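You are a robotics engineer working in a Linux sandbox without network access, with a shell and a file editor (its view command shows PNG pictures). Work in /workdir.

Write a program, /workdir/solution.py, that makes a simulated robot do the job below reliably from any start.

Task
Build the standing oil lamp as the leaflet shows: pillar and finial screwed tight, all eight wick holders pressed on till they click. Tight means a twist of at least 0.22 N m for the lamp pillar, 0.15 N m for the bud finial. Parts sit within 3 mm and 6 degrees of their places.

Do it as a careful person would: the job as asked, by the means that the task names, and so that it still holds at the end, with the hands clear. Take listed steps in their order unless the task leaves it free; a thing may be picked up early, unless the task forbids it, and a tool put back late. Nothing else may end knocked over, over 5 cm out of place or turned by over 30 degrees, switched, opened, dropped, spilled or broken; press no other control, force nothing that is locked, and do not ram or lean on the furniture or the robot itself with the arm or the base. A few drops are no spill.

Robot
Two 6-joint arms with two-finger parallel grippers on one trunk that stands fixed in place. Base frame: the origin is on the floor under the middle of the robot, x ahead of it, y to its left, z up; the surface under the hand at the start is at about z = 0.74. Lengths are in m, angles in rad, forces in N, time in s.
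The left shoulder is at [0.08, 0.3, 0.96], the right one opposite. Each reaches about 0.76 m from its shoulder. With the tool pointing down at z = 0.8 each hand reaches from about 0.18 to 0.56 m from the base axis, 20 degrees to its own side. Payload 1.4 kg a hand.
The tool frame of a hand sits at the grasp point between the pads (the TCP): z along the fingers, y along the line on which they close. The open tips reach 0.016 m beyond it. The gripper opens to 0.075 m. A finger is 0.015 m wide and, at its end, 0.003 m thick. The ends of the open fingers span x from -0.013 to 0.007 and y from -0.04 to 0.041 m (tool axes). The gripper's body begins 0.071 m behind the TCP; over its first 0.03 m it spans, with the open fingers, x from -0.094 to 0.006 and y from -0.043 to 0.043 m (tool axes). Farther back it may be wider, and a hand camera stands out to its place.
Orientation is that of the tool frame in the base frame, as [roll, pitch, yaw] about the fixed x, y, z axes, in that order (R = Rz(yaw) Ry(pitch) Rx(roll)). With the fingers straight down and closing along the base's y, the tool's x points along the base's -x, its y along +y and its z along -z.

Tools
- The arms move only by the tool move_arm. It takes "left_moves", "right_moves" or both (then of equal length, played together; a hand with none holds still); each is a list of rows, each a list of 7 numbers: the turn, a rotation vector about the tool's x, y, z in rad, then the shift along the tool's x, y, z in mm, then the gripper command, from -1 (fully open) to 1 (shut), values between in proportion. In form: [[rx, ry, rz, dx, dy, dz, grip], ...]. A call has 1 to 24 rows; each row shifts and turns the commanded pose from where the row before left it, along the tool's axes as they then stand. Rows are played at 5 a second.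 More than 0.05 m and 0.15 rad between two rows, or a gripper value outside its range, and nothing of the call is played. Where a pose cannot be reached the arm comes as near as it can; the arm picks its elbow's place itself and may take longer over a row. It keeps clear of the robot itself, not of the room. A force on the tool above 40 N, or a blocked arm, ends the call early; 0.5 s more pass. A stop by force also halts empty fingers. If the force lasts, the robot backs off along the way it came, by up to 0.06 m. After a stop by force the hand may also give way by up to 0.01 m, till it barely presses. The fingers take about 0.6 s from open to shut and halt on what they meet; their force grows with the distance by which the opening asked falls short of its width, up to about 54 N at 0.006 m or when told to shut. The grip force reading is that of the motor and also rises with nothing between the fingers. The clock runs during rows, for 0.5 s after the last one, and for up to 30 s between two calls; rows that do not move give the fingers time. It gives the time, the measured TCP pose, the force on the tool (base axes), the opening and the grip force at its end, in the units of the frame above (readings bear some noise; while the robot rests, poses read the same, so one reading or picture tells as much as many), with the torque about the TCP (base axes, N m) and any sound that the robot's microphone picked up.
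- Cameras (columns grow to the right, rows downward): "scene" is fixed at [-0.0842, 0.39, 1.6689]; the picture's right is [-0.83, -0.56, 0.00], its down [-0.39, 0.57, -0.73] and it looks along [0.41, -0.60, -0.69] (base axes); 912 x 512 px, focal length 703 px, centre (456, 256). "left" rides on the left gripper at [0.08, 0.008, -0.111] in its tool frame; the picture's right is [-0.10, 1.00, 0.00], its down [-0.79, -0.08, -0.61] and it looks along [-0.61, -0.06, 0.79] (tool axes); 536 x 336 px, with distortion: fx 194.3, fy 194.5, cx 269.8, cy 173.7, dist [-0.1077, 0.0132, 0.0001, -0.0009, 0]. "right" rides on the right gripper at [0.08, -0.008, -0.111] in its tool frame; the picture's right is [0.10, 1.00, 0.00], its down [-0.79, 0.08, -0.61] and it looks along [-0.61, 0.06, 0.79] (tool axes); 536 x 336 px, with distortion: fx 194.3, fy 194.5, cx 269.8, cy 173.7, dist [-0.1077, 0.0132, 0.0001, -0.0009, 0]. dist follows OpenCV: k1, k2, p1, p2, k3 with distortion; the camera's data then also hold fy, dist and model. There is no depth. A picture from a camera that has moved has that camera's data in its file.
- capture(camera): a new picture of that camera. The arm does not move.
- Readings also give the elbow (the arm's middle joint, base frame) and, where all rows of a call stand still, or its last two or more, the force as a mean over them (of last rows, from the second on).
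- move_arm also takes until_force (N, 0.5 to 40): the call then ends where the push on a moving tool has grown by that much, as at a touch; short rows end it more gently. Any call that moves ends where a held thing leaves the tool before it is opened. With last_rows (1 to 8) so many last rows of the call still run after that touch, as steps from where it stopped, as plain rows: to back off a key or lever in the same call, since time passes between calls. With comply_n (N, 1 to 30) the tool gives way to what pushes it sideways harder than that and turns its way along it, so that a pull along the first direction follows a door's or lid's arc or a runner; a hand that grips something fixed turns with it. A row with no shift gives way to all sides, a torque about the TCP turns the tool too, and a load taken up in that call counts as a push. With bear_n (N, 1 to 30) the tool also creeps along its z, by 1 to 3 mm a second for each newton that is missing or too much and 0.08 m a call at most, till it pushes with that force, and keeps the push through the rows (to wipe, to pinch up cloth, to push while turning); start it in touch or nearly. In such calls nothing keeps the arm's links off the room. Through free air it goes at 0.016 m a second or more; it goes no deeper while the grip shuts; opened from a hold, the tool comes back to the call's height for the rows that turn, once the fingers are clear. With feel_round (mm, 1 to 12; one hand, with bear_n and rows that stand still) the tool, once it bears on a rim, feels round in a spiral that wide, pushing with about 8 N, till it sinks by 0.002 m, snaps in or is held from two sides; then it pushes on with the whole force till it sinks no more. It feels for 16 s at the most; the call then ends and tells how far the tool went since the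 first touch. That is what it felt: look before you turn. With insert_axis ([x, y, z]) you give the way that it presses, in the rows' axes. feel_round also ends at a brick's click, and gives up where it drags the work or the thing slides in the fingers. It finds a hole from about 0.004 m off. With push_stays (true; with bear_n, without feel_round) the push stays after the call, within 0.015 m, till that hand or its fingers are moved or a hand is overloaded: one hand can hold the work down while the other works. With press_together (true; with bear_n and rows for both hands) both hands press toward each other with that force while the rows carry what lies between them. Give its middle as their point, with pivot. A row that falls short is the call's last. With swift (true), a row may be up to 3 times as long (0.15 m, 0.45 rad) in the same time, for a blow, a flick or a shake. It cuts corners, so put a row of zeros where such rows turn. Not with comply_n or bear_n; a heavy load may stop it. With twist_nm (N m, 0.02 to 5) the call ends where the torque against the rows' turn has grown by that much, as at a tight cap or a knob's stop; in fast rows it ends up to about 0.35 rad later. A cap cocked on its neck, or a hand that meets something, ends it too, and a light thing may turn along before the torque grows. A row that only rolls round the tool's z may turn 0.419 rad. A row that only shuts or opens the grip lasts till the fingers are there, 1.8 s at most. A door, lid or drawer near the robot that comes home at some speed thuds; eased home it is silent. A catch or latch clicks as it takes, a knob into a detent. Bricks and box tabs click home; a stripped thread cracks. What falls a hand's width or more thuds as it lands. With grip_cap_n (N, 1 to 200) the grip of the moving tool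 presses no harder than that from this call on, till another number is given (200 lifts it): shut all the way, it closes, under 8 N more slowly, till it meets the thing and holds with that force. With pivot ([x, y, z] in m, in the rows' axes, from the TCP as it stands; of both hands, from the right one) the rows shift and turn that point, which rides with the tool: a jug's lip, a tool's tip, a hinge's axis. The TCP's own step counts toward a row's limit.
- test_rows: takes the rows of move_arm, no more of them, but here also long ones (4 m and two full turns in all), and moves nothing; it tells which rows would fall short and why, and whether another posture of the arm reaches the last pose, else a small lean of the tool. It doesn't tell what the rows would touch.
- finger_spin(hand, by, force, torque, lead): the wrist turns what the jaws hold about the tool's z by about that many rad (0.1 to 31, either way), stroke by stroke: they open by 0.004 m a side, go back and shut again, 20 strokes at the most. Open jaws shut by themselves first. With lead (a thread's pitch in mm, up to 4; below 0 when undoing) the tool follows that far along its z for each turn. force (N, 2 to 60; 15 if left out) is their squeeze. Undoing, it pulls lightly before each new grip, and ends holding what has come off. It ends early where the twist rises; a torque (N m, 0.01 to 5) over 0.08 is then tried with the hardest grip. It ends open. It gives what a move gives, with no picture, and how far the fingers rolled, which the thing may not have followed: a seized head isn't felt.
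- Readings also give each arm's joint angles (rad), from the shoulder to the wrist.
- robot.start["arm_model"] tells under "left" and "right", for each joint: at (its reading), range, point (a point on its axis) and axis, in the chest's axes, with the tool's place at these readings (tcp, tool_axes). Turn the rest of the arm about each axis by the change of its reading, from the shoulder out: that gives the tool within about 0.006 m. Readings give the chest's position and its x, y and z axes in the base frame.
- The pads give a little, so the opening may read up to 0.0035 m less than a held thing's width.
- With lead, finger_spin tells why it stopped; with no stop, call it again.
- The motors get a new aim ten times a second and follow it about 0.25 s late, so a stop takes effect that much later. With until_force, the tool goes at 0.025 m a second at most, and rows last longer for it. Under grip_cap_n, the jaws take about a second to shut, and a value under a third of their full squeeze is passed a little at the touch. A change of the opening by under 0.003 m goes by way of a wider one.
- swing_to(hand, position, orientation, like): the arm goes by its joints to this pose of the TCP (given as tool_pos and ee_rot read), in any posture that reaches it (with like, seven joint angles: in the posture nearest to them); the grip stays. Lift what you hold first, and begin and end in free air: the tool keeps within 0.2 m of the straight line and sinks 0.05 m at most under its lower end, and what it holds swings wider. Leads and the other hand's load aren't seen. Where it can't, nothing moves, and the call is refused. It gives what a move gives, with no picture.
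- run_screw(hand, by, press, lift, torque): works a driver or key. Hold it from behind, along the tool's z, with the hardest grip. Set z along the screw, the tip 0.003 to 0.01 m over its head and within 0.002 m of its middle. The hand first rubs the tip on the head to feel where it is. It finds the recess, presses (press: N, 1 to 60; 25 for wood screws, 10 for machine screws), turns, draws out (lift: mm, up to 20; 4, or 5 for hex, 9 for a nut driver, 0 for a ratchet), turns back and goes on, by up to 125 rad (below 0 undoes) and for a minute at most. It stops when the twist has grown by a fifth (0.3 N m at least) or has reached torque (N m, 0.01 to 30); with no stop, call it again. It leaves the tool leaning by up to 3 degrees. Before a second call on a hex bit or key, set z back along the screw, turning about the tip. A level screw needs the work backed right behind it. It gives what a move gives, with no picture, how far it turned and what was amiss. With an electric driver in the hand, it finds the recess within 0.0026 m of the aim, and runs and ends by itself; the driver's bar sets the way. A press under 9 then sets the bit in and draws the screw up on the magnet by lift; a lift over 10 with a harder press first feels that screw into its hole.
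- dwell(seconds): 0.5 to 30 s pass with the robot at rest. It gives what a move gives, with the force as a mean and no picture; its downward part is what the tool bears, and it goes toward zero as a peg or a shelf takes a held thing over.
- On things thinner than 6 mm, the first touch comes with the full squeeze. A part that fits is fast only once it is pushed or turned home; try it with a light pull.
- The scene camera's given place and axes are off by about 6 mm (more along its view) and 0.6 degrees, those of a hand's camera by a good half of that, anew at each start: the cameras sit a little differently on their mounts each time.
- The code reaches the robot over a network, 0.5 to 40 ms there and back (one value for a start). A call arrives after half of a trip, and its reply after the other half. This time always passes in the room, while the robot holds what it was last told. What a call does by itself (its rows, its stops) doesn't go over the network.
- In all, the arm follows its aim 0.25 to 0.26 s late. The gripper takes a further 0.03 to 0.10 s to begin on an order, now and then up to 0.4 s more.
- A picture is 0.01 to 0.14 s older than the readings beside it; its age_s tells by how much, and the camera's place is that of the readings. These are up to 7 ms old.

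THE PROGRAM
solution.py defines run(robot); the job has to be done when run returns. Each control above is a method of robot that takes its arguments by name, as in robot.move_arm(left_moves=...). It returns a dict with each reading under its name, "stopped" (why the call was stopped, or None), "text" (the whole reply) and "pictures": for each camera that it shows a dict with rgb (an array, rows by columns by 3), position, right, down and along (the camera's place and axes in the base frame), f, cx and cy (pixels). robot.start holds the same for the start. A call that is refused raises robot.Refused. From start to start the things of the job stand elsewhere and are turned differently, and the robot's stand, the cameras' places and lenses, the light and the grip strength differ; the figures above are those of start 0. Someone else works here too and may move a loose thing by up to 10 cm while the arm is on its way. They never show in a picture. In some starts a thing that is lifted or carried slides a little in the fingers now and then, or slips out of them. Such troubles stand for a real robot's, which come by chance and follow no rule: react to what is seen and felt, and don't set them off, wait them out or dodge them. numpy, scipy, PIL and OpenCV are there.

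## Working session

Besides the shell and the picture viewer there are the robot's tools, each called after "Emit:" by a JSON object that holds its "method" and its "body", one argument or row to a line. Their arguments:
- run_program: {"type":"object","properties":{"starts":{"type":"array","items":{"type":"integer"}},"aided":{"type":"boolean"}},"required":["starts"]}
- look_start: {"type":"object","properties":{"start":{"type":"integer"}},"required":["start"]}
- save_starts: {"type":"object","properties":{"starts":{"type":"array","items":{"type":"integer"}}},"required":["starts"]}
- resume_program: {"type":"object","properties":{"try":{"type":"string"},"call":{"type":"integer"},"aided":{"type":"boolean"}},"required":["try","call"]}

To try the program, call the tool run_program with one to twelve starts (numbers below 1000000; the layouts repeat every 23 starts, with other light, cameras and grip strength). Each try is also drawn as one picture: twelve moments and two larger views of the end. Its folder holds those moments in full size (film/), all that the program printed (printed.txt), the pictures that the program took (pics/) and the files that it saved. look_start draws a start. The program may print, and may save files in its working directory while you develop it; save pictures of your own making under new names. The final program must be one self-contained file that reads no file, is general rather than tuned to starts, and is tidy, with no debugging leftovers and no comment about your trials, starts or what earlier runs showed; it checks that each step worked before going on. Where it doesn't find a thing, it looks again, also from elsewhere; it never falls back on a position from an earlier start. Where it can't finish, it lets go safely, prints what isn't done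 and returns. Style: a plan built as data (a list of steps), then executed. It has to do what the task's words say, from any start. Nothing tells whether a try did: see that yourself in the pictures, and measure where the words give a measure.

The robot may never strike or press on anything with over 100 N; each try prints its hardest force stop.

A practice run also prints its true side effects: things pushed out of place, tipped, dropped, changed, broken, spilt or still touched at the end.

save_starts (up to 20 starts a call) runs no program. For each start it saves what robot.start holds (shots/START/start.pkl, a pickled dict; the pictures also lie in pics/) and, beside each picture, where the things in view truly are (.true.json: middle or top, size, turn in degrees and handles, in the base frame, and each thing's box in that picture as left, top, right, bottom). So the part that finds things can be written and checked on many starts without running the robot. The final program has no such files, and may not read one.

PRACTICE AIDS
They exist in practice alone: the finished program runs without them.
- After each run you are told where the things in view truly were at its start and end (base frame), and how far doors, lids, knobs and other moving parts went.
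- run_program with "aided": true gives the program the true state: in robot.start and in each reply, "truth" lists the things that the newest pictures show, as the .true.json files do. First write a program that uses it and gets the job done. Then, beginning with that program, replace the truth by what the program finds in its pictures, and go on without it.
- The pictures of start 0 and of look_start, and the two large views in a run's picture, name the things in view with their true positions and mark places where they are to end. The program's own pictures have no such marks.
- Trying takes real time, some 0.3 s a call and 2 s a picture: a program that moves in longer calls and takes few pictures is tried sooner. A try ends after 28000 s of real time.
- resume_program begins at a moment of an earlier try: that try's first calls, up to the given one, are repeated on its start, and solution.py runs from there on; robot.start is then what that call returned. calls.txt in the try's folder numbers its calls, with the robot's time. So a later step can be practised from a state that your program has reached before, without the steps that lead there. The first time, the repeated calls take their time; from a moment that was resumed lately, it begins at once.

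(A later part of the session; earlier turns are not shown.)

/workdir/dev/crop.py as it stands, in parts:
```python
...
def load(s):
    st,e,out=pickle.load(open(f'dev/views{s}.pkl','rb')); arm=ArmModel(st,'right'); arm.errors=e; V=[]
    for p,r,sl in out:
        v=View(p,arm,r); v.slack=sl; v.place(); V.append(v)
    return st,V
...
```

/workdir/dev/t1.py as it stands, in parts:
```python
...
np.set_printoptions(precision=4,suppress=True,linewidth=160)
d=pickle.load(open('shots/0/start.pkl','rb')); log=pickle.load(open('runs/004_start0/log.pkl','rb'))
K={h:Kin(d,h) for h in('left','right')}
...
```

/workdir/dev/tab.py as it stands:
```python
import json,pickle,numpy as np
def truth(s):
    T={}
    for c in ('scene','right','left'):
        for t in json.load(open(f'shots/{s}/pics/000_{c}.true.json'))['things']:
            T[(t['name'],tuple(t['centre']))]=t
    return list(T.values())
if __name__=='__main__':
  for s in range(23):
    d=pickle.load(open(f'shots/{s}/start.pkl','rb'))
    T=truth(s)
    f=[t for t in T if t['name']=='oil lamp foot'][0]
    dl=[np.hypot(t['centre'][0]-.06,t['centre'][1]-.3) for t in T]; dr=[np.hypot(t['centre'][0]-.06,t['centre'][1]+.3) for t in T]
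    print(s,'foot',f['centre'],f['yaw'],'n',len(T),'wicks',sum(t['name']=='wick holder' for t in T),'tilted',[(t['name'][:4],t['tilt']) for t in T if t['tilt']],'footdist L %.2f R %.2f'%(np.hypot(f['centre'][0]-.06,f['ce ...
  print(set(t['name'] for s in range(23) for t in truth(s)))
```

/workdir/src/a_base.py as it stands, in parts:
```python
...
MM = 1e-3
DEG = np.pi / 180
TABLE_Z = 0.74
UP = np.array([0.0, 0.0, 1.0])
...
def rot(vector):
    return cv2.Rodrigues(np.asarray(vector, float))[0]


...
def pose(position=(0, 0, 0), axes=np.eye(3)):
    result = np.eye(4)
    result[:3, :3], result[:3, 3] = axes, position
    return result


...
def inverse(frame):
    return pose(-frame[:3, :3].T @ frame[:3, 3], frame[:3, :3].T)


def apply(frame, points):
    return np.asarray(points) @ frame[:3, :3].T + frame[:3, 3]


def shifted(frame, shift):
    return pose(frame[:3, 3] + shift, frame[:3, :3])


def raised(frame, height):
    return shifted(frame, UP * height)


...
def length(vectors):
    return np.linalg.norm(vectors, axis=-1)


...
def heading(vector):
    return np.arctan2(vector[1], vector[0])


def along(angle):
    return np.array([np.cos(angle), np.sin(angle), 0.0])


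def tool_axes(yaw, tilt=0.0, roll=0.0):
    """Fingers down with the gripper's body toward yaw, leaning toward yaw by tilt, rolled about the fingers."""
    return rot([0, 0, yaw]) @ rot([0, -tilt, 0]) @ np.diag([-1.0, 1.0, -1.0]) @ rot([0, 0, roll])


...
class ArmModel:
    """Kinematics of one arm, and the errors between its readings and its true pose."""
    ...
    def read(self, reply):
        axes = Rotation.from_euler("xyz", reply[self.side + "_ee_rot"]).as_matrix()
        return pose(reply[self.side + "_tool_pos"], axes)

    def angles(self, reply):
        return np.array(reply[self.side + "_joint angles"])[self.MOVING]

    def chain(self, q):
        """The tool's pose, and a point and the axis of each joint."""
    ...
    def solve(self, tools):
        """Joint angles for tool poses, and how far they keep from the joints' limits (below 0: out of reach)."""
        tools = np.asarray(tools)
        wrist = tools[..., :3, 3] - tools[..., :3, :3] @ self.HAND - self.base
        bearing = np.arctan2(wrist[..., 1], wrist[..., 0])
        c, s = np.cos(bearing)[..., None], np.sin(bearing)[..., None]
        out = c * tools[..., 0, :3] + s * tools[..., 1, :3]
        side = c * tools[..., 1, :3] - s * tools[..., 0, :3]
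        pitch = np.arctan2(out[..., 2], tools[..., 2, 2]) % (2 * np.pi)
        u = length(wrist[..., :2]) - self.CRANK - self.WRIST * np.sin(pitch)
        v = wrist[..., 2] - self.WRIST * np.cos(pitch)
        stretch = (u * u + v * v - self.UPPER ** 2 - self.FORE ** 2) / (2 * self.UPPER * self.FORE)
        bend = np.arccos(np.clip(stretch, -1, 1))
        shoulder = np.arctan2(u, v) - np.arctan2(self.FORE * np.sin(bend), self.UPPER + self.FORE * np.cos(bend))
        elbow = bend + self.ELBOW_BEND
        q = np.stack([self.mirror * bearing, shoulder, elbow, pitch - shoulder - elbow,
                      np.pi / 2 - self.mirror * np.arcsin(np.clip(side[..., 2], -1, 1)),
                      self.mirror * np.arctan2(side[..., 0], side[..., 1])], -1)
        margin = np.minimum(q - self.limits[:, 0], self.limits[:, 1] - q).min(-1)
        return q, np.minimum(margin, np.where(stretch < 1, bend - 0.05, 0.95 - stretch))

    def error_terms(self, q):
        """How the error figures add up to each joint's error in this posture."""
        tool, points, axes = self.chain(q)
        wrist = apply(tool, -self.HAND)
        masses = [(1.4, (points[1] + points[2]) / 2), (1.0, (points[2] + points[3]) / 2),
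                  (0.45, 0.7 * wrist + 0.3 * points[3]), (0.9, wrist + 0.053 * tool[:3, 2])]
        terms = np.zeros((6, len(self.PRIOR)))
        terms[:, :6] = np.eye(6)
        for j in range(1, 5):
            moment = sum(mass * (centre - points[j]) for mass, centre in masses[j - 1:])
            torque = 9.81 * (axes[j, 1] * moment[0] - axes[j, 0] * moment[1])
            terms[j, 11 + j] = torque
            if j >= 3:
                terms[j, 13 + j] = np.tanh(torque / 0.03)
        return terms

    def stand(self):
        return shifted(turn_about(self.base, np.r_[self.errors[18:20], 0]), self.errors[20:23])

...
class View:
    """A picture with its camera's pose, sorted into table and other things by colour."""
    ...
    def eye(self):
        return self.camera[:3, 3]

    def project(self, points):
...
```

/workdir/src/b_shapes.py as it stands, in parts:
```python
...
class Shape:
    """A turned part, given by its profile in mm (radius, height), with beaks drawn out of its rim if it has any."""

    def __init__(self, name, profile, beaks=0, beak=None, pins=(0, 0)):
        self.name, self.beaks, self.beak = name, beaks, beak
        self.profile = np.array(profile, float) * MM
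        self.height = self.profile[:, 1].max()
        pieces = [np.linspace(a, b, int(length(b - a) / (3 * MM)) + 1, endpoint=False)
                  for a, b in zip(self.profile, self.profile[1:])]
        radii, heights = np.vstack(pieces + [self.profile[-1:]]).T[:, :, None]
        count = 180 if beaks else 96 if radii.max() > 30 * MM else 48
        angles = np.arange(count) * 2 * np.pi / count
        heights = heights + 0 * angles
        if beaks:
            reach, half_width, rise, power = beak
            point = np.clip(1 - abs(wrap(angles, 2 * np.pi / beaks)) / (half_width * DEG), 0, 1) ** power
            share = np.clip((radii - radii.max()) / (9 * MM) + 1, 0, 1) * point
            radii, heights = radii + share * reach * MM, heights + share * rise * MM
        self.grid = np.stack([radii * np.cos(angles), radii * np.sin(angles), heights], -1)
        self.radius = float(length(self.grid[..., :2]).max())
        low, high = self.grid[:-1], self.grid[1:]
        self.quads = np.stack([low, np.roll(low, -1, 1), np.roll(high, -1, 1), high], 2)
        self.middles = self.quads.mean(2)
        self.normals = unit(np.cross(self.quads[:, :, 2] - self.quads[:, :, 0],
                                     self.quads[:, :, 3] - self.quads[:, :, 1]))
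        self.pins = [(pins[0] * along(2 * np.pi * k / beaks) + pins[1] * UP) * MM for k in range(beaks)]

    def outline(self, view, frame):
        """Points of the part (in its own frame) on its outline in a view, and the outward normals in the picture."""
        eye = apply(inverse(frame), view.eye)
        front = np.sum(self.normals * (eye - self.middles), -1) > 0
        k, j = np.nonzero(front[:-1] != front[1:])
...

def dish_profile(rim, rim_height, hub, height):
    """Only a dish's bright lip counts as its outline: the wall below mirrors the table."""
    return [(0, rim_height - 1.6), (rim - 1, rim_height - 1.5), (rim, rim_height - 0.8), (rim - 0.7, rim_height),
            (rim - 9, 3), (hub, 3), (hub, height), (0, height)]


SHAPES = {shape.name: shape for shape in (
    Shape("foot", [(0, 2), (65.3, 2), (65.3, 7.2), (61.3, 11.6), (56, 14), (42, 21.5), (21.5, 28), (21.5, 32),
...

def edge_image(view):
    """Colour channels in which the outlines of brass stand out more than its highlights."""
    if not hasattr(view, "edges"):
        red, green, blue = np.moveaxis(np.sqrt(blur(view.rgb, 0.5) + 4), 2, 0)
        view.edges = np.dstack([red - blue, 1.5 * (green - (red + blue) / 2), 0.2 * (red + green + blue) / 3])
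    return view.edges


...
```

View /workdir/view/a.png

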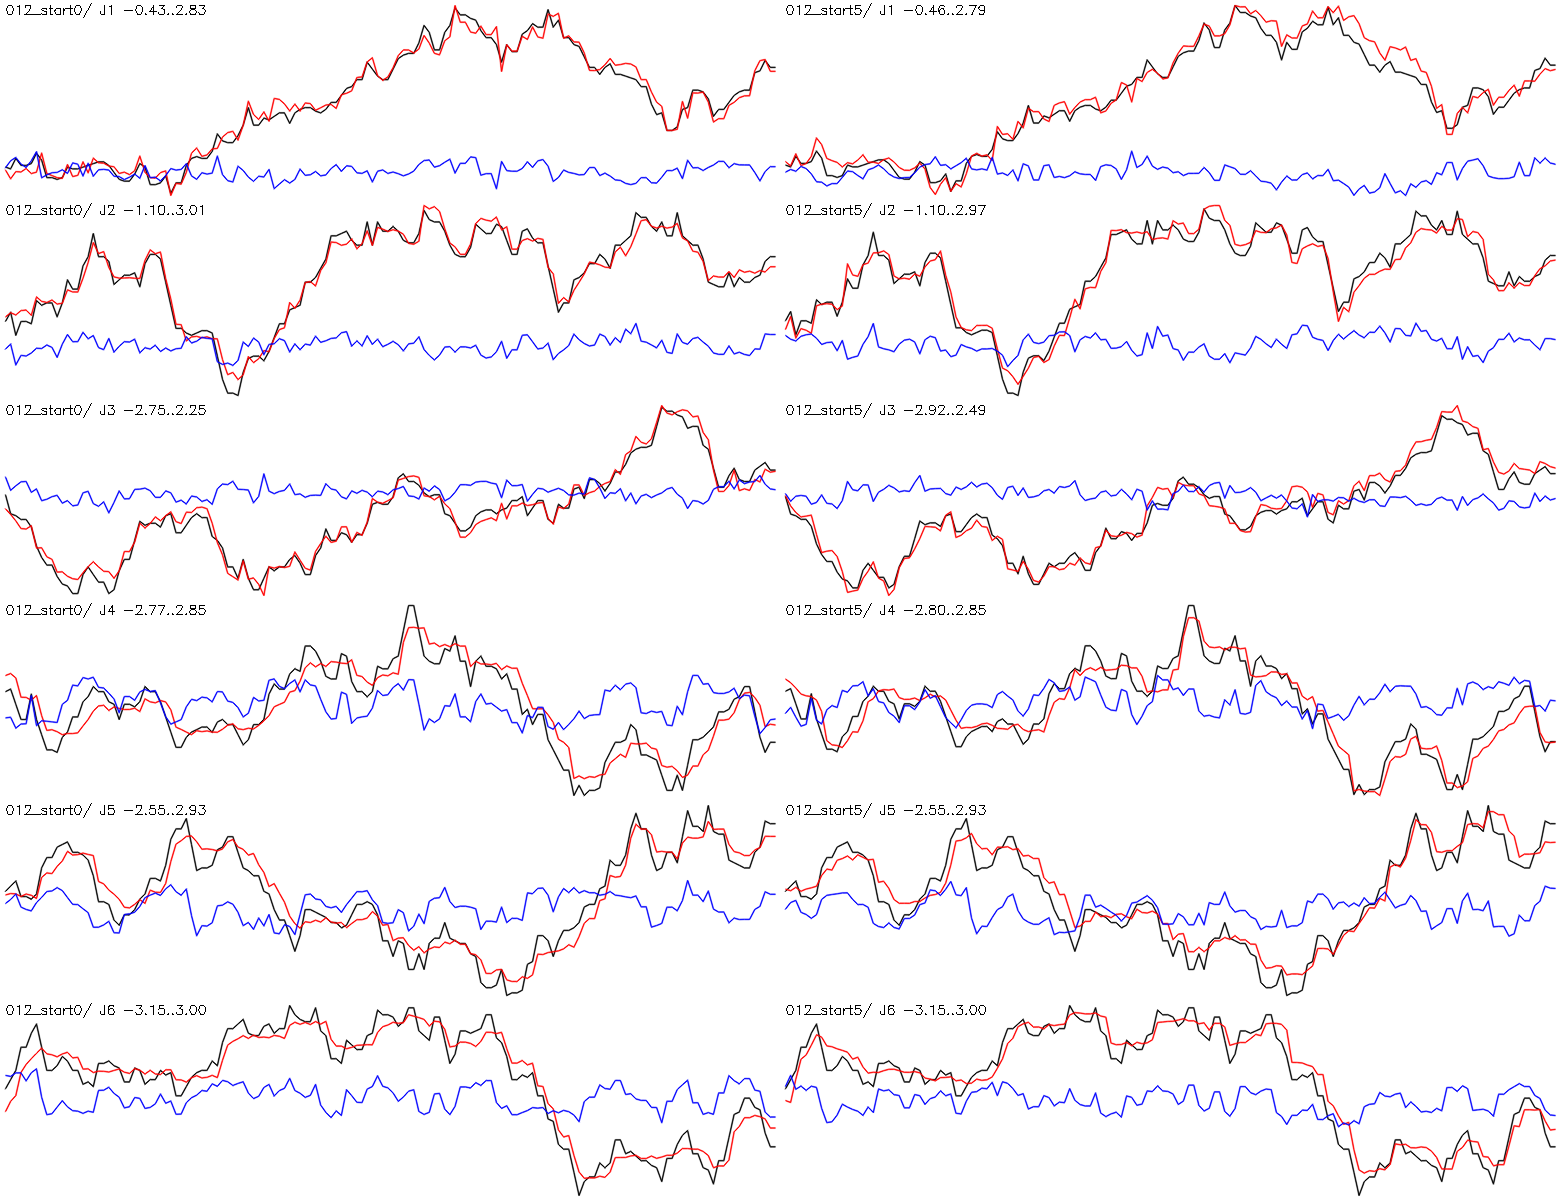

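```bash
cd /workdir; python - <<'EOF'
import sys,pickle,glob,numpy as np
np.set_printoptions(precision=2,suppress=True,linewidth=170)
for r in sorted(glob.glob('runs/*/id.pkl'))[-2:]:
    L=pickle.load(open(r,'rb')); d=np.array([l[0] for l in L]); m=np.array([l[1] for l in L]); a=np.array([l[2] for l in L])
    print(r,'solve vs angles sd',(m-a).std(0))
    dd,dm,lag=np.diff(d,axis=0),np.diff(m,axis=0),(d-m)[:-1]
    X=np.c_[dd,lag,np.ones(len(dd))]
    W=np.linalg.lstsq(X,dm,rcond=None)[0]; print(W.T); print('res',(dm-X@W).std(0))
    still=abs(dd).sum(1)==0; print('still moves',dm[still].std(0))
    print(np.c_[dd[80:105,0],dm[80:105,0],(d-m)[81:106,0],dd[80:105,1],dm[80:105,1],(d-m)[81:106,1],dd[80:105,2],dm[80:105,2],(d-m)[81:106,2]]) if 'start0' in r else None
EOF
```

```text
runs/012_start0/id.pkl solve vs angles sd [0.04 0.05 0.07 0.06 0.06 0.05]
[[ 0.88 -0.02  0.09  0.01 -0.04 -0.04  0.6   0.04  0.    0.03  0.01  0.04  0.01]
 [-0.13  0.69 -0.03 -0.02 -0.04  0.04  0.21  0.52 -0.01 -0.01 -0.04  0.04  0.02]
 [-0.04  0.01  0.78  0.09  0.06 -0.06 -0.24  0.09  0.46 -0.01 -0.   -0.    0.02]
 [ 0.03 -0.01 -0.14  0.31 -0.04  0.05 -0.03  0.03  0.09  0.3   0.02 -0.05  0.02]
 [-0.07 -0.01  0.04  0.    0.43 -0.04  0.17  0.04 -0.01  0.04  0.27  0.04  0.01]
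 [-0.08  0.03  0.02 -0.02  0.01  0.39  0.04 -0.02 -0.02  0.01  0.02  0.28 -0.01]]
res [0.1  0.11 0.13 0.13 0.11 0.12]
still moves [0.03 0.05 0.07 0.06 0.09 0.07]
[[ 0.3   0.23  0.17  0.5   0.77 -0.11 -0.2  -0.49  0.08]
 [-0.12 -0.13  0.18 -0.2  -0.07 -0.23 -0.1  -0.02 -0.  ]
 [-0.3  -0.18  0.06 -0.05  0.05 -0.33  0.05 -0.09  0.13]
 [ 0.   -0.02  0.08  0.   -0.1  -0.23  0.    0.09  0.04]
 [ 0.3   0.24  0.14 -0.2  -0.37 -0.05 -0.5  -0.2  -0.26]
 [ 0.12  0.07  0.2  -0.3  -0.31 -0.05 -0.05 -0.12 -0.19]
 [ 0.3   0.54 -0.04 -0.2  -0.08 -0.16 -0.2  -0.35 -0.03]
 [-0.12 -0.29  0.13 -0.05 -0.16 -0.05 -0.2  -0.4   0.16]
 [ 0.    0.    0.13  0.    0.   -0.05  0.    0.    0.16]
 [-0.06 -0.17  0.23  0.2   0.22 -0.07  0.1   0.12  0.15]
 [-0.03 -0.02  0.22  0.5   0.44 -0.02  0.3   0.22  0.23]
 [-0.18  0.12 -0.08 -0.1   0.11 -0.23  0.1   0.08  0.25]
 [-0.12 -0.15 -0.05 -0.1  -0.04 -0.29  0.05  0.05  0.25]
 [ 0.   -0.   -0.05  0.   -0.02 -0.27  0.    0.04  0.21]
 [-0.12  0.14 -0.31  0.2   0.09 -0.16 -0.1  -0.07  0.18]
 [-0.3  -0.77  0.16 -0.05 -0.28  0.07  0.1   0.46 -0.18]
 [ 0.3   0.46  0.   -0.3   0.07 -0.3   0.05 -0.41  0.29]
 [-0.12 -0.11 -0.01 -0.3  -0.48 -0.11  0.2   0.35  0.14]
 [ 0.    0.   -0.01  0.    0.   -0.11  0.    0.    0.14]
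 [ 0.3   0.25  0.04  0.5   0.19  0.2   0.1   0.07  0.17]
 [ 0.06 -0.05  0.15  0.05  0.04  0.21 -0.5  -0.06 -0.27]
 [ 0.12  0.21  0.06 -0.2  -0.05  0.06  0.2   0.02 -0.09]
 [-0.06 -0.17  0.17 -0.1   0.06 -0.09  0.2   0.04  0.07]
 [ 0.   -0.02  0.19  0.   -0.02 -0.07  0.    0.02  0.05]
 [ 0.3   0.41  0.08 -0.5  -0.6   0.03 -0.5  -0.42 -0.03]]
runs/012_start5/id.pkl solve vs angles sd [0.05 0.05 0.06 0.06 0.06 0.05]
[[ 0.74  0.01  0.02  0.04 -0.02 -0.01  0.38  0.   -0.08 -0.02  0.   -0.    0.03]
 [ 0.06  0.68 -0.05 -0.04 -0.01 -0.02  0.15  0.48  0.06  0.06  0.01  0.02  0.01]
 [-0.12  0.1   0.76  0.08  0.02  0.   -0.07  0.04  0.34 -0.05 -0.   -0.02  0.02]
 [ 0.16 -0.13 -0.01  0.41 -0.04  0.01  0.03  0.08  0.07  0.35  0.01  0.   -0.01]
 [-0.05  0.02  0.03  0.03  0.44 -0.04  0.04 -0.02 -0.05 -0.01  0.27  0.02  0.03]
 [ 0.06  0.05  0.03  0.05  0.    0.43 -0.09  0.   -0.08 -0.04  0.07  0.38  0.03]]
res [0.1  0.12 0.15 0.15 0.12 0.13]
still moves [0.04 0.05 0.04 0.08 0.05 0.05]
```

```bash
cd /workdir; python - <<'EOF'
s=open('src/a_base.py').read()
s=s.replace('''    def error_terms(self, q):''','''    def forward(self, q):
        """Tool poses for arrays of joint angles, and the arm's skeleton: shoulder, elbow, wrist, the wrist's motor."""
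        bearing, shoulder, elbow, wrist, swing, roll = np.moveaxis(np.asarray(q)[..., None], -2, 0)
        out = np.concatenate([np.cos(bearing), self.mirror * np.sin(bearing), 0 * bearing], -1)
        side = np.cross(UP, out)

        def way(pitch):
            return np.sin(pitch) * out + np.cos(pitch) * UP

        pitch = shoulder + elbow + wrist
        first = self.base + self.CRANK * out
        second = first + self.UPPER * way(shoulder)
        third = second + self.FORE * way(shoulder + elbow - self.ELBOW_BEND)
        centre = third + self.WRIST * way(pitch)
        z = np.sin(swing) * way(pitch) + self.mirror * np.cos(swing) * side
        x, y = way(pitch + np.pi / 2), np.cross(z, way(pitch + np.pi / 2))
        x, y = np.cos(roll) * x + self.mirror * np.sin(roll) * y, np.cos(roll) * y - self.mirror * np.sin(roll) * x
        tools = np.zeros(out.shape[:-1] + (4, 4))
        tools[..., :3, :3], tools[..., 3, 3] = np.stack([x, y, z], -1), 1
        tools[..., :3, 3] = centre + tools[..., :3, :3] @ self.HAND
        return tools, np.stack([first, second, third, centre, centre + 0.06 * way(pitch - np.pi / 2)], -2)

    def error_terms(self, q):''')
open('src/a_base.py','w').write(s)
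EOF
python - <<'EOF'
import sys,pickle; sys.path.insert(0,'src')
from a_base import *
np.set_printoptions(precision=3,suppress=True,linewidth=170)
st=pickle.load(open('shots/0/start.pkl','rb'))
for side in ('right','left'):
    m=ArmModel(st,side); rng=np.random.default_rng(0); q=np.array([0,.3,1.6,1,1.5,0])+rng.uniform(-.5,.5,(5,6))
    T,sk=m.forward(q); print(side,m.limits.T/DEG, abs(m.solve(T)[0]-q).max(), max(abs(m.chain(x)[0]-t).max() for x,t in zip(q,T)))
    print(sk[0]); print(m.chain(q[0])[1])
L=pickle.load(open('runs/007_start0/log.pkl','rb'))[2]; print(L[0]); import collections,re
print(collections.Counter(re.sub(r'[\d.]+','#',t)[:200] for p,t in L).most_common(8))
EOF
```

```text
right [[-148.  -88.    2.  -88.    2. -118.]
 [ 173.  118.  175.   88.  178.  118.]] 1.1102230246251565e-15 8.531605669984121e-05
[[ 0.08  -0.297  0.96 ]
 [ 0.098 -0.295  1.223]
 [ 0.304 -0.266  1.366]
 [ 0.376 -0.256  1.354]
 [ 0.386 -0.255  1.414]]
[[ 0.06  -0.3    0.919]
 [ 0.08  -0.297  0.96 ]
 [ 0.098 -0.295  1.223]
 [ 0.304 -0.266  1.366]
 [ 0.383 -0.255  1.393]
 [ 0.411 -0.26   1.349]]
left [[-148.  -88.    2.  -88.    2. -118.]
 [ 173.  118.  175.   88.  178.  118.]] 1.1102230246251565e-15 0.00010310062121487995
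[[0.08  0.297 0.96 ]
 [0.098 0.295 1.223]
 [0.304 0.266 1.366]
 [0.376 0.256 1.354]
 [0.386 0.255 1.414]]
[[0.06  0.3   0.919]
 [0.08  0.297 0.96 ]
 [0.098 0.295 1.223]
 [0.304 0.266 1.366]
 [0.383 0.256 1.393]
 [0.411 0.26  1.349]]
(array([[ 0.01 ,  1.   , -0.002,  0.226],
       [ 0.984, -0.01 , -0.179, -0.479],
       [-0.179,  0.   , -0.984,  0.831],
       [ 0.   ,  0.   ,  0.   ,  1.   ]]), 'every row is in reach')
[('every row is in reach', 130), ("right hand would fall short: row # (row #: the arm would meet the robot's body; short by # m and # rad; no clear posture reaches the last pose from here)", 41), ("right hand would fall short: row # (row #: the arm would meet the robot's body; short by # m and # rad; no clear posture reaches the last pose from here; it does with the tool turned by [-#, #, #] rad", 15), ("right hand would fall short: row # (row #: the arm would meet the robot's body; short by # m and # rad; no clear posture reaches the last pose from here; it does with the tool turned by [#, #, #] rad ", 7), ("right hand would fall short: row # (row #: the arm would meet the robot's body; short by # m and # rad; no clear posture reaches the last pose from here; it does with the tool turned by [-#, #, -#] ra", 4), ('right hand would fall short: row #, # (row #: joint # at its end (# is at the shoulder); short by # m and # rad; no clear posture reaches the last pose from here)', 1), ("right hand would fall short: row # (row #: the arm would meet the robot's body; short by # m and # rad; no clear posture reaches the last pose from here; it does with the tool turned by [#, #, -#] rad", 1)]
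```

```bash
cd /workdir; cat > src/c_room.py <<'EOF'
from b_shapes import *
from scipy.spatial import ConvexHull


# ---------------------------------------------------------------- the room that an arm takes up

class Solid:
    """Convex blocks, given by their corners in mm, with a table of distances to them."""

    def __init__(self, blocks, cell):
        blocks = [np.array(block, float) * MM for block in blocks]
        self.corners, self.cell = np.vstack(blocks), cell
        self.low = self.corners.min(0) - 0.045
        self.last = np.int32((self.corners.max(0) + 0.045 - self.low) / cell)
        filled = np.zeros(self.last + 1, bool)
        for block in blocks:
            first, last = (np.int32((end - self.low) / cell) for end in (block.min(0), block.max(0) + 2 * cell))
            window = tuple(slice(a, b) for a, b in zip(first, last))
            points, planes = np.moveaxis(np.mgrid[window], 0, -1) * cell + self.low, ConvexHull(block).equations
            filled[window] |= np.all(points @ planes[:, :3].T + planes[:, 3] < cell / 3, -1)
        inner, outer = ndimage.distance_transform_edt(filled), ndimage.distance_transform_edt(~filled)
        self.table = np.float32((outer - inner) * cell)

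    def distance(self, points):
        cells = np.clip(np.int32((points - self.low) / self.cell + 0.5), 0, self.last)
        return self.table[cells[..., 0], cells[..., 1], cells[..., 2]]


def slabs(*levels):
    """Corners of a block from its sections (z, x from, x to, y from, y to)."""
    return [(x, y, z) for z, *sides in levels for x in sides[:2] for y in sides[2:]]


FINGER = Solid([slabs((16, -8, 6.5, 0, 3), (0, -20, 6.5, 0, 5), (-20, -35, 6.5, 0, 10)),
                slabs((-20, -35, 6.5, 0, 10), (-38, -55, 6.5, 0, 17)),
                slabs((-38, -55, 6.5, 0, 17), (-52, -94, 6.5, 0, 23), (-64, -94, 6.5, 0, 15))], MM)
PALM = Solid([slabs((-64, -94, 6.5, -43, 43), (-101, -94, 6.5, -43, 43)),
              [(-44 + 31 * np.cos(a), 31 * np.sin(a), z) for a in np.arange(8) * np.pi / 4 for z in (-95, -200)],
              slabs((-124, -44, 90, -14, 14), (-140, -44, 90, -14, 14)),
              [(x, y, z) for x, z in ((95, -111), (114, -133), (92, -151), (73, -128)) for y in (-24, 24)]], 2 * MM)


def hand_corners(gap):
    finger = FINGER.corners + (0, gap / 2, 0)
    return np.vstack([finger, finger * (1, -1, 1), PALM.corners])


def hand_distance(local, gap):
    """Distance from points in the tool frame to the hand."""
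    beside = np.stack([local[..., 0], abs(local[..., 1]) - gap / 2, local[..., 2]], -1)
    return np.minimum(FINGER.distance(beside), PALM.distance(local))
EOF
cat > /tmp/t.py <<'EOF'
import sys,pickle,time; sys.path.insert(0,'/workdir/src')
t=time.time()
from c_room import *
print(time.time()-t)
ims=[]
for s in (0,3,8,12,15,21):
    st=pickle.load(open(f'/workdir/shots/{s}/start.pkl','rb')); v=View(st['pictures']['scene']); m=ArmModel(st,'right'); T=m.read(st)
    im=cv2.resize(v.rgb.astype(np.uint8)[...,::-1],None,fx=2,fy=2); P=lambda p:tuple(np.int32(v.project(p)*2+.5))
    for c in hand_corners(.075): cv2.circle(im,P(apply(T,c)),2,(0,0,255),-1)
    sk=m.forward(m.angles(st))[1]
    for a,b in zip(sk,sk[1:]): cv2.line(im,P(a),P(b),(0,255,0),1)
    for z in (.74,.86):
        cv2.line(im,P(np.array([.13,-.4,z])),P(np.array([.13,.4,z])),(255,255,0),1)
    c=P(T[:3,3]+UP*.1); ims.append(cv2.getRectSubPix(im,(520,520),(float(c[0]),float(c[1]))))
cv2.imwrite('/workdir/view/a.png',np.vstack([np.hstack(ims[:3]),np.hstack(ims[3:])]))
L=pickle.load(open('/workdir/runs/007_start0/log.pkl','rb'))[2]; L=[l for l in L if 'its end' not in l[1]]
T=np.array([l[0] for l in L]); hit=np.array(['body' in l[1] for l in L])
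C=hand_corners(.075); C=np.vstack([C]+[[(x*MM,0,-.132)] for x in range(-20,90,15)])
W=np.einsum('nij,kj->nki',T[:,:3,:3],C)+T[:,None,:3,3]
best=[]
for x in np.arange(.1,.22,.005):
  for z in np.arange(.8,.95,.005):
    for y in (.3,.34,.36,.38,.4,.42,.45,.5):
        d=np.maximum(np.maximum(W[...,0]-x,W[...,2]-z),abs(W[...,1])-y).min(1); best.append((np.sum((d<0)!=hit),np.sum((d>=0)&hit),round(x,3),round(z,3),y))
print(sorted(best)[:8])
_,_,x,z,y=sorted(best)[0]; d=np.maximum(np.maximum(W[...,0]-x,W[...,2]-z),abs(W[...,1])-y); k=d.argmin(1); d=d.min(1)
for i in np.nonzero((d<0)!=hit)[0]: print(hit[i],'%.3f'%d[i],np.round(W[i,k[i]],3),C[k[i]]/MM,np.round(T[i,:3,3],3),np.round(m.solve(T[i])[0]/DEG))
EOF
python /tmp/t.py
```

```text
1.227102518081665
[(np.int64(5), np.int64(5), np.float64(0.165), np.float64(0.86), 0.45), (np.int64(7), np.int64(4), np.float64(0.165), np.float64(0.865), 0.45), (np.int64(7), np.int64(4), np.float64(0.165), np.float64(0.87), 0.45), (np.int64(8), np.int64(4), np.float64(0.165), np.float64(0.86), 0.5), (np.int64(8), np.int64(8), np.float64(0.16), np.float64(0.86), 0.45), (np.int64(8), np.int64(8), np.float64(0.165), np.float64(0.86), 0.42), (np.int64(9), np.int64(7), np.float64(0.16), np.float64(0.865), 0.45), (np.int64(9), np.int64(7), np.float64(0.16), np.float64(0.87), 0.45)]
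True 0.021 [ 0.161 -0.233  0.881] [-8.  37.5 16. ] [ 0.173 -0.269  0.897] [ 20. -23. 142.  61.  90. -12.]
True 0.017 [ 0.128 -0.46   0.877] [  6.5 -37.5   0. ] [ 0.163 -0.446  0.882] [-49. -60. 165.  31.  98.   9.]
True 0.013 [ 0.126 -0.339  0.873] [ -8.  -37.5  16. ] [ 0.16  -0.321  0.89 ] [-34. -24. 146.  64.  86.  37.]
True 0.001 [ 0.165 -0.402  0.861] [  6.5  37.5 -38. ] [ 0.209 -0.425  0.839] [-68.  -9. 153.  36.  43. -90.]
True 0.019 [ 0.178 -0.281  0.879] [-8.  37.5 16. ] [ 0.168 -0.317  0.895] [ -8. -25. 143.  61.  90.  -4.]
```

View /workdir/view/a.png

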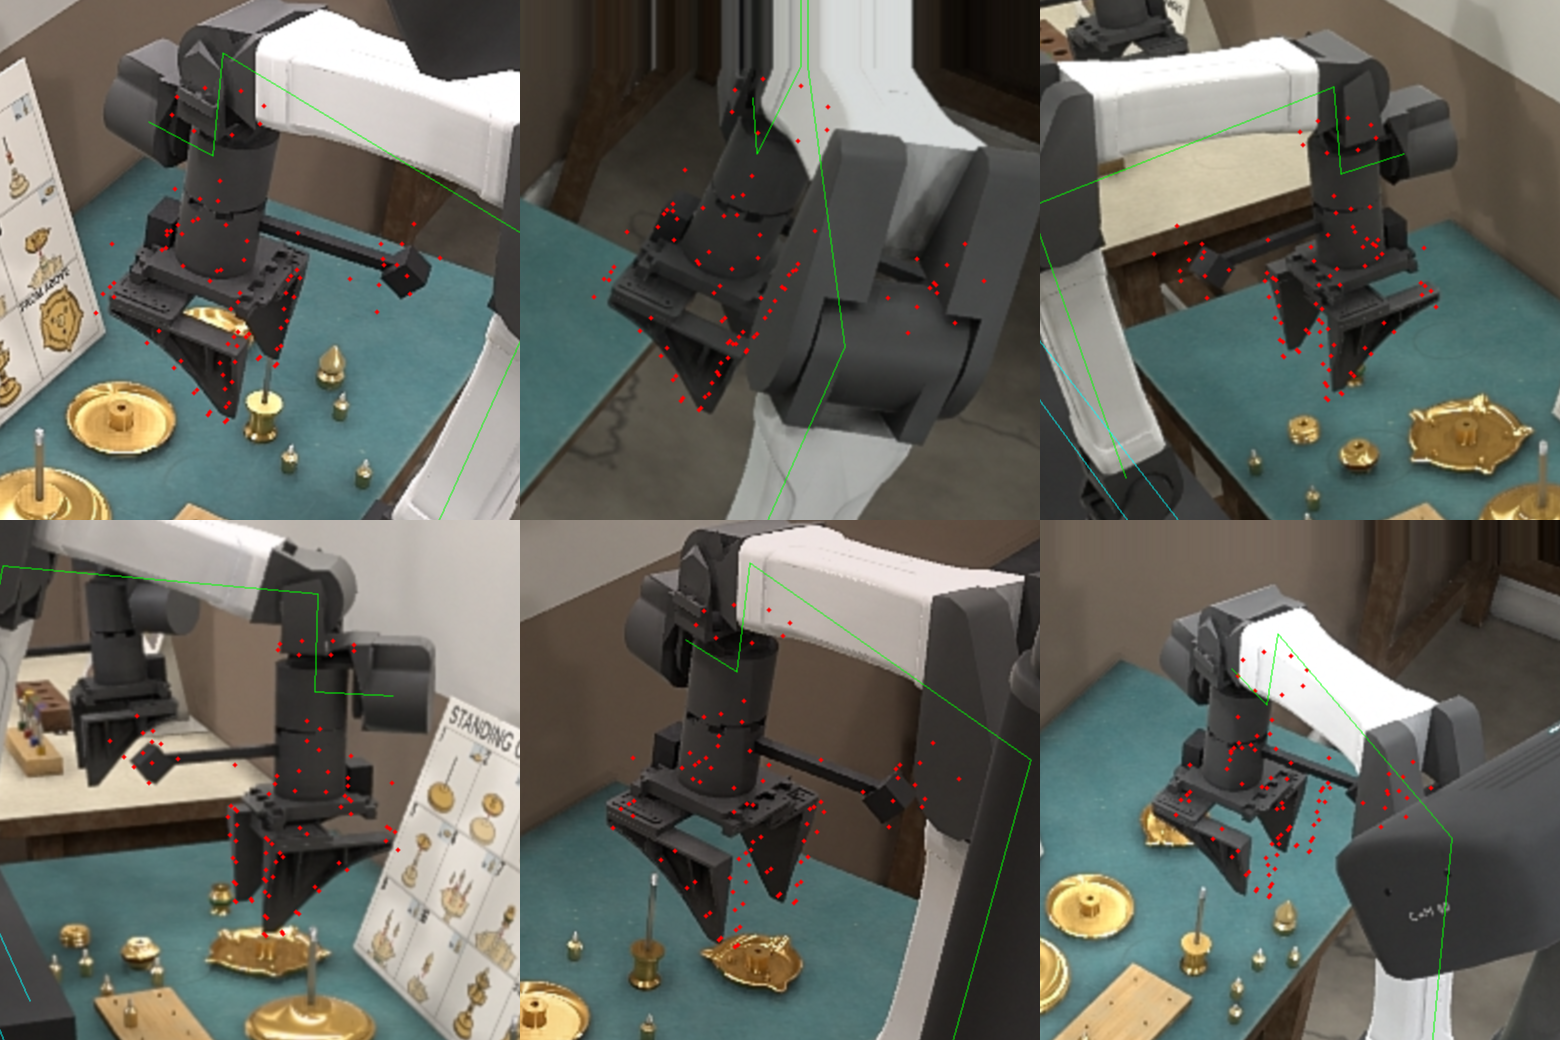

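```bash
cd /workdir; python - <<'EOF'
s=open('src/a_base.py').read()
s=s.replace('''def tool_axes(yaw, tilt=0.0, roll=0.0):
    """Fingers down with the gripper's body toward yaw, leaning toward yaw by tilt, rolled about the fingers."""
    return rot([0, 0, yaw]) @ rot([0, -tilt, 0]) @ np.diag([-1.0, 1.0, -1.0]) @ rot([0, 0, roll])
''','''def turns(axis, angles):
    """Poses turned about the x, y or z axis (0, 1, 2), one for each angle."""
    angles, a, b = np.asarray(angles, float), (axis + 1) % 3, (axis + 2) % 3
    frames = np.tile(np.eye(4), angles.shape + (1, 1))
    frames[..., a, a] = frames[..., b, b] = np.cos(angles)
    frames[..., b, a], frames[..., a, b] = np.sin(angles), -np.sin(angles)
    return frames


def tool_turns(yaw, tilt=0.0, roll=0.0):
    """Fingers down with the gripper's body toward yaw, leaning toward yaw by tilt, rolled about the fingers."""
    return turns(2, yaw) @ turns(1, np.pi - np.asarray(tilt)) @ turns(2, roll)


def grid(*ranges):
    """All combinations of the ranges' values, one array for each range."""
    return [values.ravel() for values in np.meshgrid(*ranges, indexing="ij")]


def thin(points, cell):
    return points[np.unique(np.floor(points / cell).astype(int), axis=0, return_index=True)[1]]


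def segment_distance(points, a, b):
    share = np.clip(np.sum((points - a) * (b - a), -1) / np.sum((b - a) ** 2, -1), 0, 1)
    return length(points - a - share[..., None] * (b - a))
''')
s=s.replace('''def shifted(frame, shift):
    return pose(frame[:3, 3] + shift, frame[:3, :3])
''','''def apply_each(frames, points):
    return points @ np.swapaxes(frames[..., :3, :3], -1, -2) + frames[..., None, :3, 3]


def shifted(frames, shift):
    result = np.array(frames)
    result[..., :3, 3] += shift
    return result
''')
s=s.replace('''def raised(frame, height):
    return shifted(frame, UP * height)''','''def raised(frames, height):
    return shifted(frames, UP * height)''')
s=s.replace('''        margin = np.minimum(q - self.limits[:, 0], self.limits[:, 1] - q).min(-1)
        return q, np.minimum(margin, np.where(stretch < 1, bend - 0.05, 0.95 - stretch))
''','''        return q, abs(stretch) < 1

    def postures(self, tools):
        """Joint angles as they would read at true tool poses, and how far they keep from the joints' limits."""
        q, reached = self.solve(inverse(self.stand()) @ tools)
        q = q - self.errors[:6]
        return q, np.where(reached, self.margin(q), -1.0)

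    def margin(self, q):
        limits = np.minimum(q - self.limits[:, 0], self.limits[:, 1] - q).min(-1)
        return np.minimum(limits, q[..., 2] - self.ELBOW_BEND - 3 * DEG)

    def tools(self, q):
        """True tool poses and skeletons for joint angles as read."""
        tools, skeletons = self.forward(q + self.errors[:6])
        return self.stand() @ tools, apply(self.stand(), skeletons)
''')
s=s.replace('"""Joint angles for tool poses, and how far they keep from the joints\' limits (below 0: out of reach)."""','"""Joint angles for tool poses, and whether the arm is long enough for them."""')
open('src/a_base.py','w').write(s)

s=open('src/b_shapes.py').read()
s=s.replace('''    def __init__(self, name, profile, beaks=0, beak=None, pins=(0, 0)):
        self.name, self.beaks, self.beak = name, beaks, beak
''','''    def __init__(self, name, profile, grip, beaks=0, beak=None, pins=(0, 0)):
        self.name, self.beaks = name, beaks
        self.grip_height, self.grip_width = np.array(grip) * MM
''')
s=s.replace('''for k in range(beaks)]

''','''for k in range(beaks)]
        pins = [pin + UP * height * MM + along(angle) * 1.8 * MM
                for pin in self.pins for height in (3, 7) for angle in np.arange(4) * np.pi / 2]
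        self.cloud = np.vstack([thin(self.grid[::-1].reshape(-1, 3), 3.5 * MM), *pins])

''',1)
a=s.index('SHAPES = {'); b=s.index('def edge_image')
s=s[:a]+'''FOOT = Shape("foot", [(0, 2), (65.3, 2), (65.3, 7.2), (61.3, 11.6), (56, 14), (42, 21.5), (21.5, 28), (21.5, 32),
                      (3.7, 32), (3.9, 113), (3, 114), (0, 114)], (70, 7.6))
DRIP_PLATE = Shape("drip plate", dish_profile(53.4, 12.1, 24), (15.5, 25.4))
KNOP = Shape("knop", [(0, 0), (12.8, 0), (12.8, 3), (21.5, 14.7), (21.5, 19), (12.8, 27), (12.6, 30), (0, 30)],
             (14, 43))
RING = Shape("ribbed ring", [(0, 0), (14.5, 0), (17.3, 2.7), (17.3, 15), (15, 17.6), (0, 17.6)], (12.5, 34.6))
PILLAR = Shape("pillar", [(0, 0), (16, 0), (16, 5), (11.8, 9), (11.8, 33), (17.2, 37), (17.2, 40.2), (2.9, 40.2),
                          (3, 127), (2, 128), (0, 128)], (68, 6))
FIVE_DISH = Shape("five-beaked dish", dish_profile(63.4, 12.1, 24), (15.5, 25.4), 5, (13.6, 10.9, 0.85, 1.05), (45, 3))
BALUSTER = Shape("baluster", [(0, 0), (12.4, 0), (12.4, 2), (8.5, 6.4), (15.4, 14.5), (15.4, 17.6), (9.2, 28),
                              (12.4, 30), (12.4, 32), (0, 32)], (14, 31))
THREE_DISH = Shape("three-beaked dish", dish_profile(45.1, 12.4, 22), (15.5, 25.4), 3, (14.1, 15.9, 0.9, 1.35), (26, 3))
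FINIAL = Shape("finial", [(0, 0), (13.4, 0), (13.4, 12.5), (7, 15.5), (12, 21), (12.9, 27), (7.1, 38.4), (1, 48),
                          (0, 48)], (25, 26))
HOLDER = Shape("wick holder", [(0, 0), (6.85, 0), (6.85, 16.7), (3.8, 20.2), (1.9, 20.5), (2.8, 24.3), (1.1, 31),
                               (0, 31)], (13, 13.7))


'''+s[b:]
s=s.replace('def dish_profile(rim, rim_height, hub, height):','def dish_profile(rim, rim_height, height):').replace('(rim - 9, 3), (hub, 3), (hub, height), (0, height)]','(rim - 9, 3), (12.2, 3), (12.2, height), (0, height)]')
open('src/b_shapes.py','w').write(s)

s=open('src/c_room.py').read()
s=s.replace('''              slabs((-124, -44, 90, -14, 14), (-140, -44, 90, -14, 14)),
              [(x, y, z) for x, z in ((95, -111), (114, -133), (92, -151), (73, -128)) for y in (-24, 24)]], 2 * MM)''','''              slabs((-100, -96, -60, -18, 18), (-136, -96, -60, -18, 18)),
              slabs((-125, -44, 90, -16, 16), (-139, -44, 90, -16, 16)),
              [(x, y, z) for x, z in ((95, -113), (113, -133), (93, -149), (76, -129)) for y in (-22, 22)]], 2 * MM)''')
s+='''

def trunk_distance(corners):
    beyond = np.stack([corners[..., 0] - 0.165, abs(corners[..., 1]) - 0.45, corners[..., 2] - 0.88], -1)
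    return beyond.max(-1).min(-1)


def clearance(model, q, gap, points, load=None):
    """For arrays of joint angles, how far the arm, its hand and its load keep from points, table and trunk.

    The further a place is from the fingertips, the less exactly it is known, and the more room it is given.
    """
    tools, skeletons = model.tools(q)
    own = hand_corners(gap)
    corners = apply_each(tools, own)
    room = np.minimum((corners[..., 2] - TABLE_Z - 0.02 * length(own)).min(-1),
                      trunk_distance(apply_each(model.forward(q)[0], own)))
    room = np.minimum(room, trunk_distance(corners) + 0.015)
    room = np.minimum(room, segment_distance(corners, skeletons[:, :1], skeletons[:, 1:2]).min(-1) - 0.055)
    room = np.minimum(room, segment_distance(corners, model.base, model.base - 0.1 * UP).min(-1) - 0.09)
    low, high = corners.min((0, 1)) - 0.09, corners.max((0, 1)) + 0.09
    near = np.float32(points[np.all((points > low) & (points < high), 1)])
    tall = thin(points[points[:, 2] > TABLE_Z + 0.09], 0.012)
    for part in np.array_split(np.arange(len(q)), len(q) // 40 + 1):
        frames = np.float32(tools[part])
        local = (near - frames[:, None, :3, 3]) @ frames[:, :3, :3]
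        found = [hand_distance(local, gap) - 0.02 * np.minimum(length(local), 0.2)]
        for link, radius in enumerate((0.055, 0.06, 0.045, 0.042)):
            found.append(segment_distance(tall, skeletons[part, link, None], skeletons[part, link + 1, None]) - radius)
        if load:
            found.append(load.shape.distance(apply(inverse(load.in_hand), local)))
            found.append(apply_each(tools[part] @ load.in_hand, load.shape.hull)[..., 2] - TABLE_Z)
        room[part] = np.minimum(room[part], np.concatenate(found, 1).min(1, initial=0.04))
    return room
'''
open('src/c_room.py','w').write(s)
s=open('src/b_shapes.py').read()
s=s.replace('''        self.cloud = np.vstack([thin(self.grid[::-1].reshape(-1, 3), 3.5 * MM), *pins])
''','''        self.cloud = np.vstack([thin(self.grid[::-1].reshape(-1, 3), 3.5 * MM), *pins])
        self.hull = np.array([along(angle) * self.radius + UP * height
                              for angle in np.arange(8) * np.pi / 4 for height in (0, self.height)])

    def distance(self, points):
        """Roughly, from points in the part's frame to the cylinder round it."""
        return np.maximum(length(points[..., :2]) - self.radius, abs(points[..., 2] - self.height / 2) - self.height / 2)
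''')
open('src/b_shapes.py','w').write(s)
EOF
cat > dev/feas.py <<'EOF'
import sys,pickle,time; sys.path.insert(0,'/workdir/src'); sys.path.insert(0,'/workdir/dev')
from c_room import *
from tab import truth
NAMES={'oil lamp foot':FOOT,'drip plate':DRIP_PLATE,'pot-shaped knop':KNOP,'ribbed ring':RING,'five-beaked oil dish':FIVE_DISH,'lamp baluster':BALUSTER,'three-beaked oil dish':THREE_DISH,'lamp pillar':PILLAR,'bud finial':FINIAL,'wick holder':HOLDER}
SEAT={FOOT:0,DRIP_PLATE:32,KNOP:56,RING:86,PILLAR:104,FIVE_DISH:144,BALUSTER:168,THREE_DISH:200,FINIAL:222}
def layout(s):
    T=[]
    for t in truth(s):
        sh=NAMES[t['name']]; c=np.r_[t['centre'][:2],t['foot_top_z'][0]]; y=(t['yaw']+270)*DEG
        if sh is FIVE_DISH: c=c+along(y)*-.0073
        if sh is THREE_DISH: c=c+along(y)*-.007
        T.append((sh,pose(c,rot([0,0,y]))))
    f=[F for sh,F in T if sh is FOOT][0][:3,3]; a=45*DEG if s in(1,7,9,13,18,19,20) else 0
    R=pose(f,rot([0,0,a])); u,v=grid(np.arange(-.185,.186,.012),np.arange(0,1.01,.04))
    leaf=apply(R,np.c_[.115+.10*v,u,.286*v]); u,v=grid(np.arange(-.045,.046,.006),np.arange(-.085,.086,.006))
    return T,f,np.vstack([leaf,apply(R,np.c_[u-.147,v,0*u+.012])])
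def rate(m,tools,lifts,gap,pts):
    Q=[m.postures(raised(tools,l)) for l in lifts]; mg=np.min([x[1] for x in Q],0); room=np.full(len(tools),-1.)
    ok=mg>3*DEG
    for q,_ in Q:
        if ok.any():
            r=clearance(m,q[ok],gap,pts); room[ok]=np.where(room[ok]<-.5,r,np.minimum(room[ok],r)); ok&=room>.001
    return ok,room,mg
TILTS=np.arange(-25,56,5)
def cands(m,p,h,yaws=np.arange(-110,111,10)):
    t,y=grid(TILTS,yaws); return shifted(tool_turns(heading(p-m.base)+y*DEG,t*DEG)@pose((0,0,-.009)),p+UP*h),t,y
def rng(t): return '%d..%d'%(t.min(),t.max()) if len(t) else '-'
if __name__=='__main__':
  st=pickle.load(open('shots/0/start.pkl','rb')); M={k:ArmModel(st,k) for k in('right','left')}
  for s in map(int,sys.argv[1:]):
    T,f,fix=layout(s); m=min(M.values(),key=lambda m:length((f-m.base)[:2])); o='%d %s r%.2f '%(s,m.side[0],length((f-m.base)[:2])); lamp=[fix,FOOT.cloud+f]
    for sh in (DRIP_PLATE,KNOP,RING,PILLAR,FIVE_DISH,BALUSTER,THREE_DISH,FINIAL):
        p=f+UP*SEAT[sh]*MM; tip=.114 if SEAT[sh]<140 else .232; lift=tip-SEAT[sh]*MM+.008
        C,t,y=cands(m,p,sh.grip_height); ok,room,mg=rate(m,C,(0,lift/2,lift),sh.grip_width+.008,np.vstack(lamp))
        o+='| %s %s '%(sh.name[:4],rng(t[ok])); lamp.append(sh.cloud+p)
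        if sh in(PILLAR,FINIAL):
            C,t,y=cands(m,p,.0386 if sh is PILLAR else sh.grip_height,np.arange(-110,111,5)); ok,room,mg=rate(m,C,(0,.006),.042 if sh is PILLAR else .034,np.vstack(lamp))
            n=ok.reshape(len(TILTS),-1).sum(1); o+='screw %d@%d '%(5*n.max()-5,TILTS[n.argmax()])
        if sh.beaks:
            w=[]
            for k in range(sh.beaks):
                pin=p+sh.pins[k]; C,t,y=cands(m,pin,HOLDER.grip_height); ok,room,mg=rate(m,C,(0,.015,.035),.0137+.006,np.vstack(lamp)); w.append(rng(t[ok])); lamp.append(HOLDER.cloud+pin)
            o+='['+' '.join(w)+']'
    print(o,flush=True)
EOF
time python dev/feas.py 0 8 3 5 6 9 13 18 21 22
```

```text
0 r r0.38 | drip -25..55 | knop -25..55 | ribb -25..55 | pill -25..55 screw 220@-10 | five -25..55 [- - - - -]| balu -25..55 | thre -25..55 [- - -]| fini -25..55 screw 160@15 
8 r r0.41 | drip -25..55 | knop -25..55 | ribb -25..55 | pill -25..55 screw 190@40 | five -25..55 [- - - - -]| balu -25..55 | thre -25..55 [- - -]| fini -25..55 screw 150@25 
3 r r0.50 | drip -25..55 | knop -25..55 | ribb -25..55 | pill -25..55 screw 160@40 | five 25..55 [- - - - -]| balu 25..55 | thre 25..55 [- - -]| fini 25..55 screw 140@55 
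5 r r0.50 | drip -25..55 | knop -25..55 | ribb -25..55 | pill -25..55 screw 160@40 | five 25..55 [- - - - -]| balu 25..55 | thre 25..55 [- - -]| fini 25..55 screw 140@55 
6 r r0.54 | drip -25..55 | knop -25..55 | ribb -25..55 | pill 25..55 screw 140@40 | five 30..55 [- - - - -]| balu 30..55 | thre 30..55 [- - -]| fini 35..55 screw 120@50 
9 l r0.56 | drip 25..55 | knop 25..55 | ribb 25..55 | pill 30..55 screw 130@50 | five 35..55 [- - - - -]| balu 35..55 | thre 35..55 [- - -]| fini 40..55 screw 110@55 
13 l r0.55 | drip -25..55 | knop -25..55 | ribb -25..55 | pill 25..55 screw 140@45 | five 35..55 [- - - - -]| balu 35..55 | thre 35..55 [- - -]| fini 35..55 screw 120@55 
18 l r0.52 | drip -25..55 | knop -25..55 | ribb -25..55 | pill -25..55 screw 150@40 | five 25..55 [- - - - -]| balu 25..55 | thre 25..55 [- - -]| fini 30..55 screw 130@50 
21 r r0.51 | drip -25..55 | knop -25..55 | ribb -25..55 | pill -25..55 screw 160@40 | five 25..55 [- - - - -]| balu 25..55 | thre 25..55 [- - -]| fini 25..55 screw 140@55 
22 r r0.53 | drip -25..55 | knop -25..55 | ribb -25..55 | pill 25..55 screw 150@50 | five 30..55 [- - - - -]| balu 30..55 | thre 30..55 [- - -]| fini 30..55 screw 130@55 
real	0m31.206s
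user	0m30.724s
sys	0m0.354s
```

```bash
cd /workdir; python - <<'EOF'
s=open('src/b_shapes.py').read()
s=s.replace("thin(self.grid[::-1].reshape(-1, 3), 3.5 * MM)","thin(self.grid[:len(pieces[0]) - 1:-1].reshape(-1, 3), 3.5 * MM)")
open('src/b_shapes.py','w').write(s)
EOF
(python dev/feas.py 0 8 3 6 10 > /tmp/a.txt & python dev/feas.py 9 13 18 22 1 > /tmp/b.txt; wait); cat /tmp/a.txt /tmp/b.txt | sed 's/| drip.*| five/five/'
```

```text
0 r r0.38 five -25..55 [-20..55 -25..55 -25..55 -20..55 -20..55]| balu -25..55 | thre -25..55 [10..50 -15..55 -20..55]| fini -25..55 screw 160@15 
8 r r0.41 five -25..55 [-20..55 -25..55 -25..55 -25..55 -20..55]| balu -25..55 | thre -25..55 [15..50 -15..55 -20..55]| fini -25..55 screw 150@25 
3 r r0.50 five 25..55 [40..55 -25..55 -25..55 -20..55 20..55]| balu 25..55 | thre 25..55 [30..45 25..55 35..55]| fini 25..55 screw 140@55 
6 r r0.54 five 30..55 [45..55 30..55 20..55 -20..55 25..55]| balu 30..55 | thre 30..55 [35..45 50..55 35..55]| fini 35..55 screw 120@50 
10 l r0.46 five -25..55 [15..55 -15..55 -20..55 -15..55 -15..55]| balu -25..55 | thre -25..55 [20..45 -15..55 25..25]| fini 20..55 screw 140@40 
9 l r0.56 five 35..55 [45..55 30..55 20..55 25..55 40..55]| balu 35..55 | thre 35..55 [40..45 35..55 -]| fini 40..55 screw 110@55 
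13 l r0.55 five 35..55 [40..55 25..55 -20..55 20..55 35..55]| balu 35..55 | thre 35..55 [35..45 30..55 -]| fini 35..55 screw 120@55 
18 l r0.52 five 25..55 [35..55 20..55 -15..55 -15..55 30..55]| balu 25..55 | thre 25..55 [30..50 25..55 -]| fini 30..55 screw 130@50 
22 r r0.53 five 30..55 [40..55 35..55 20..55 -20..55 20..55]| balu 30..55 | thre 30..55 [35..45 - 25..55]| fini 30..55 screw 130@55 
1 r r0.58 five 40..55 [50..55 40..55 30..55 25..55 30..55]| balu 40..55 | thre 40..55 [45..45 - 35..55]| fini 40..55 screw 100@55 
```

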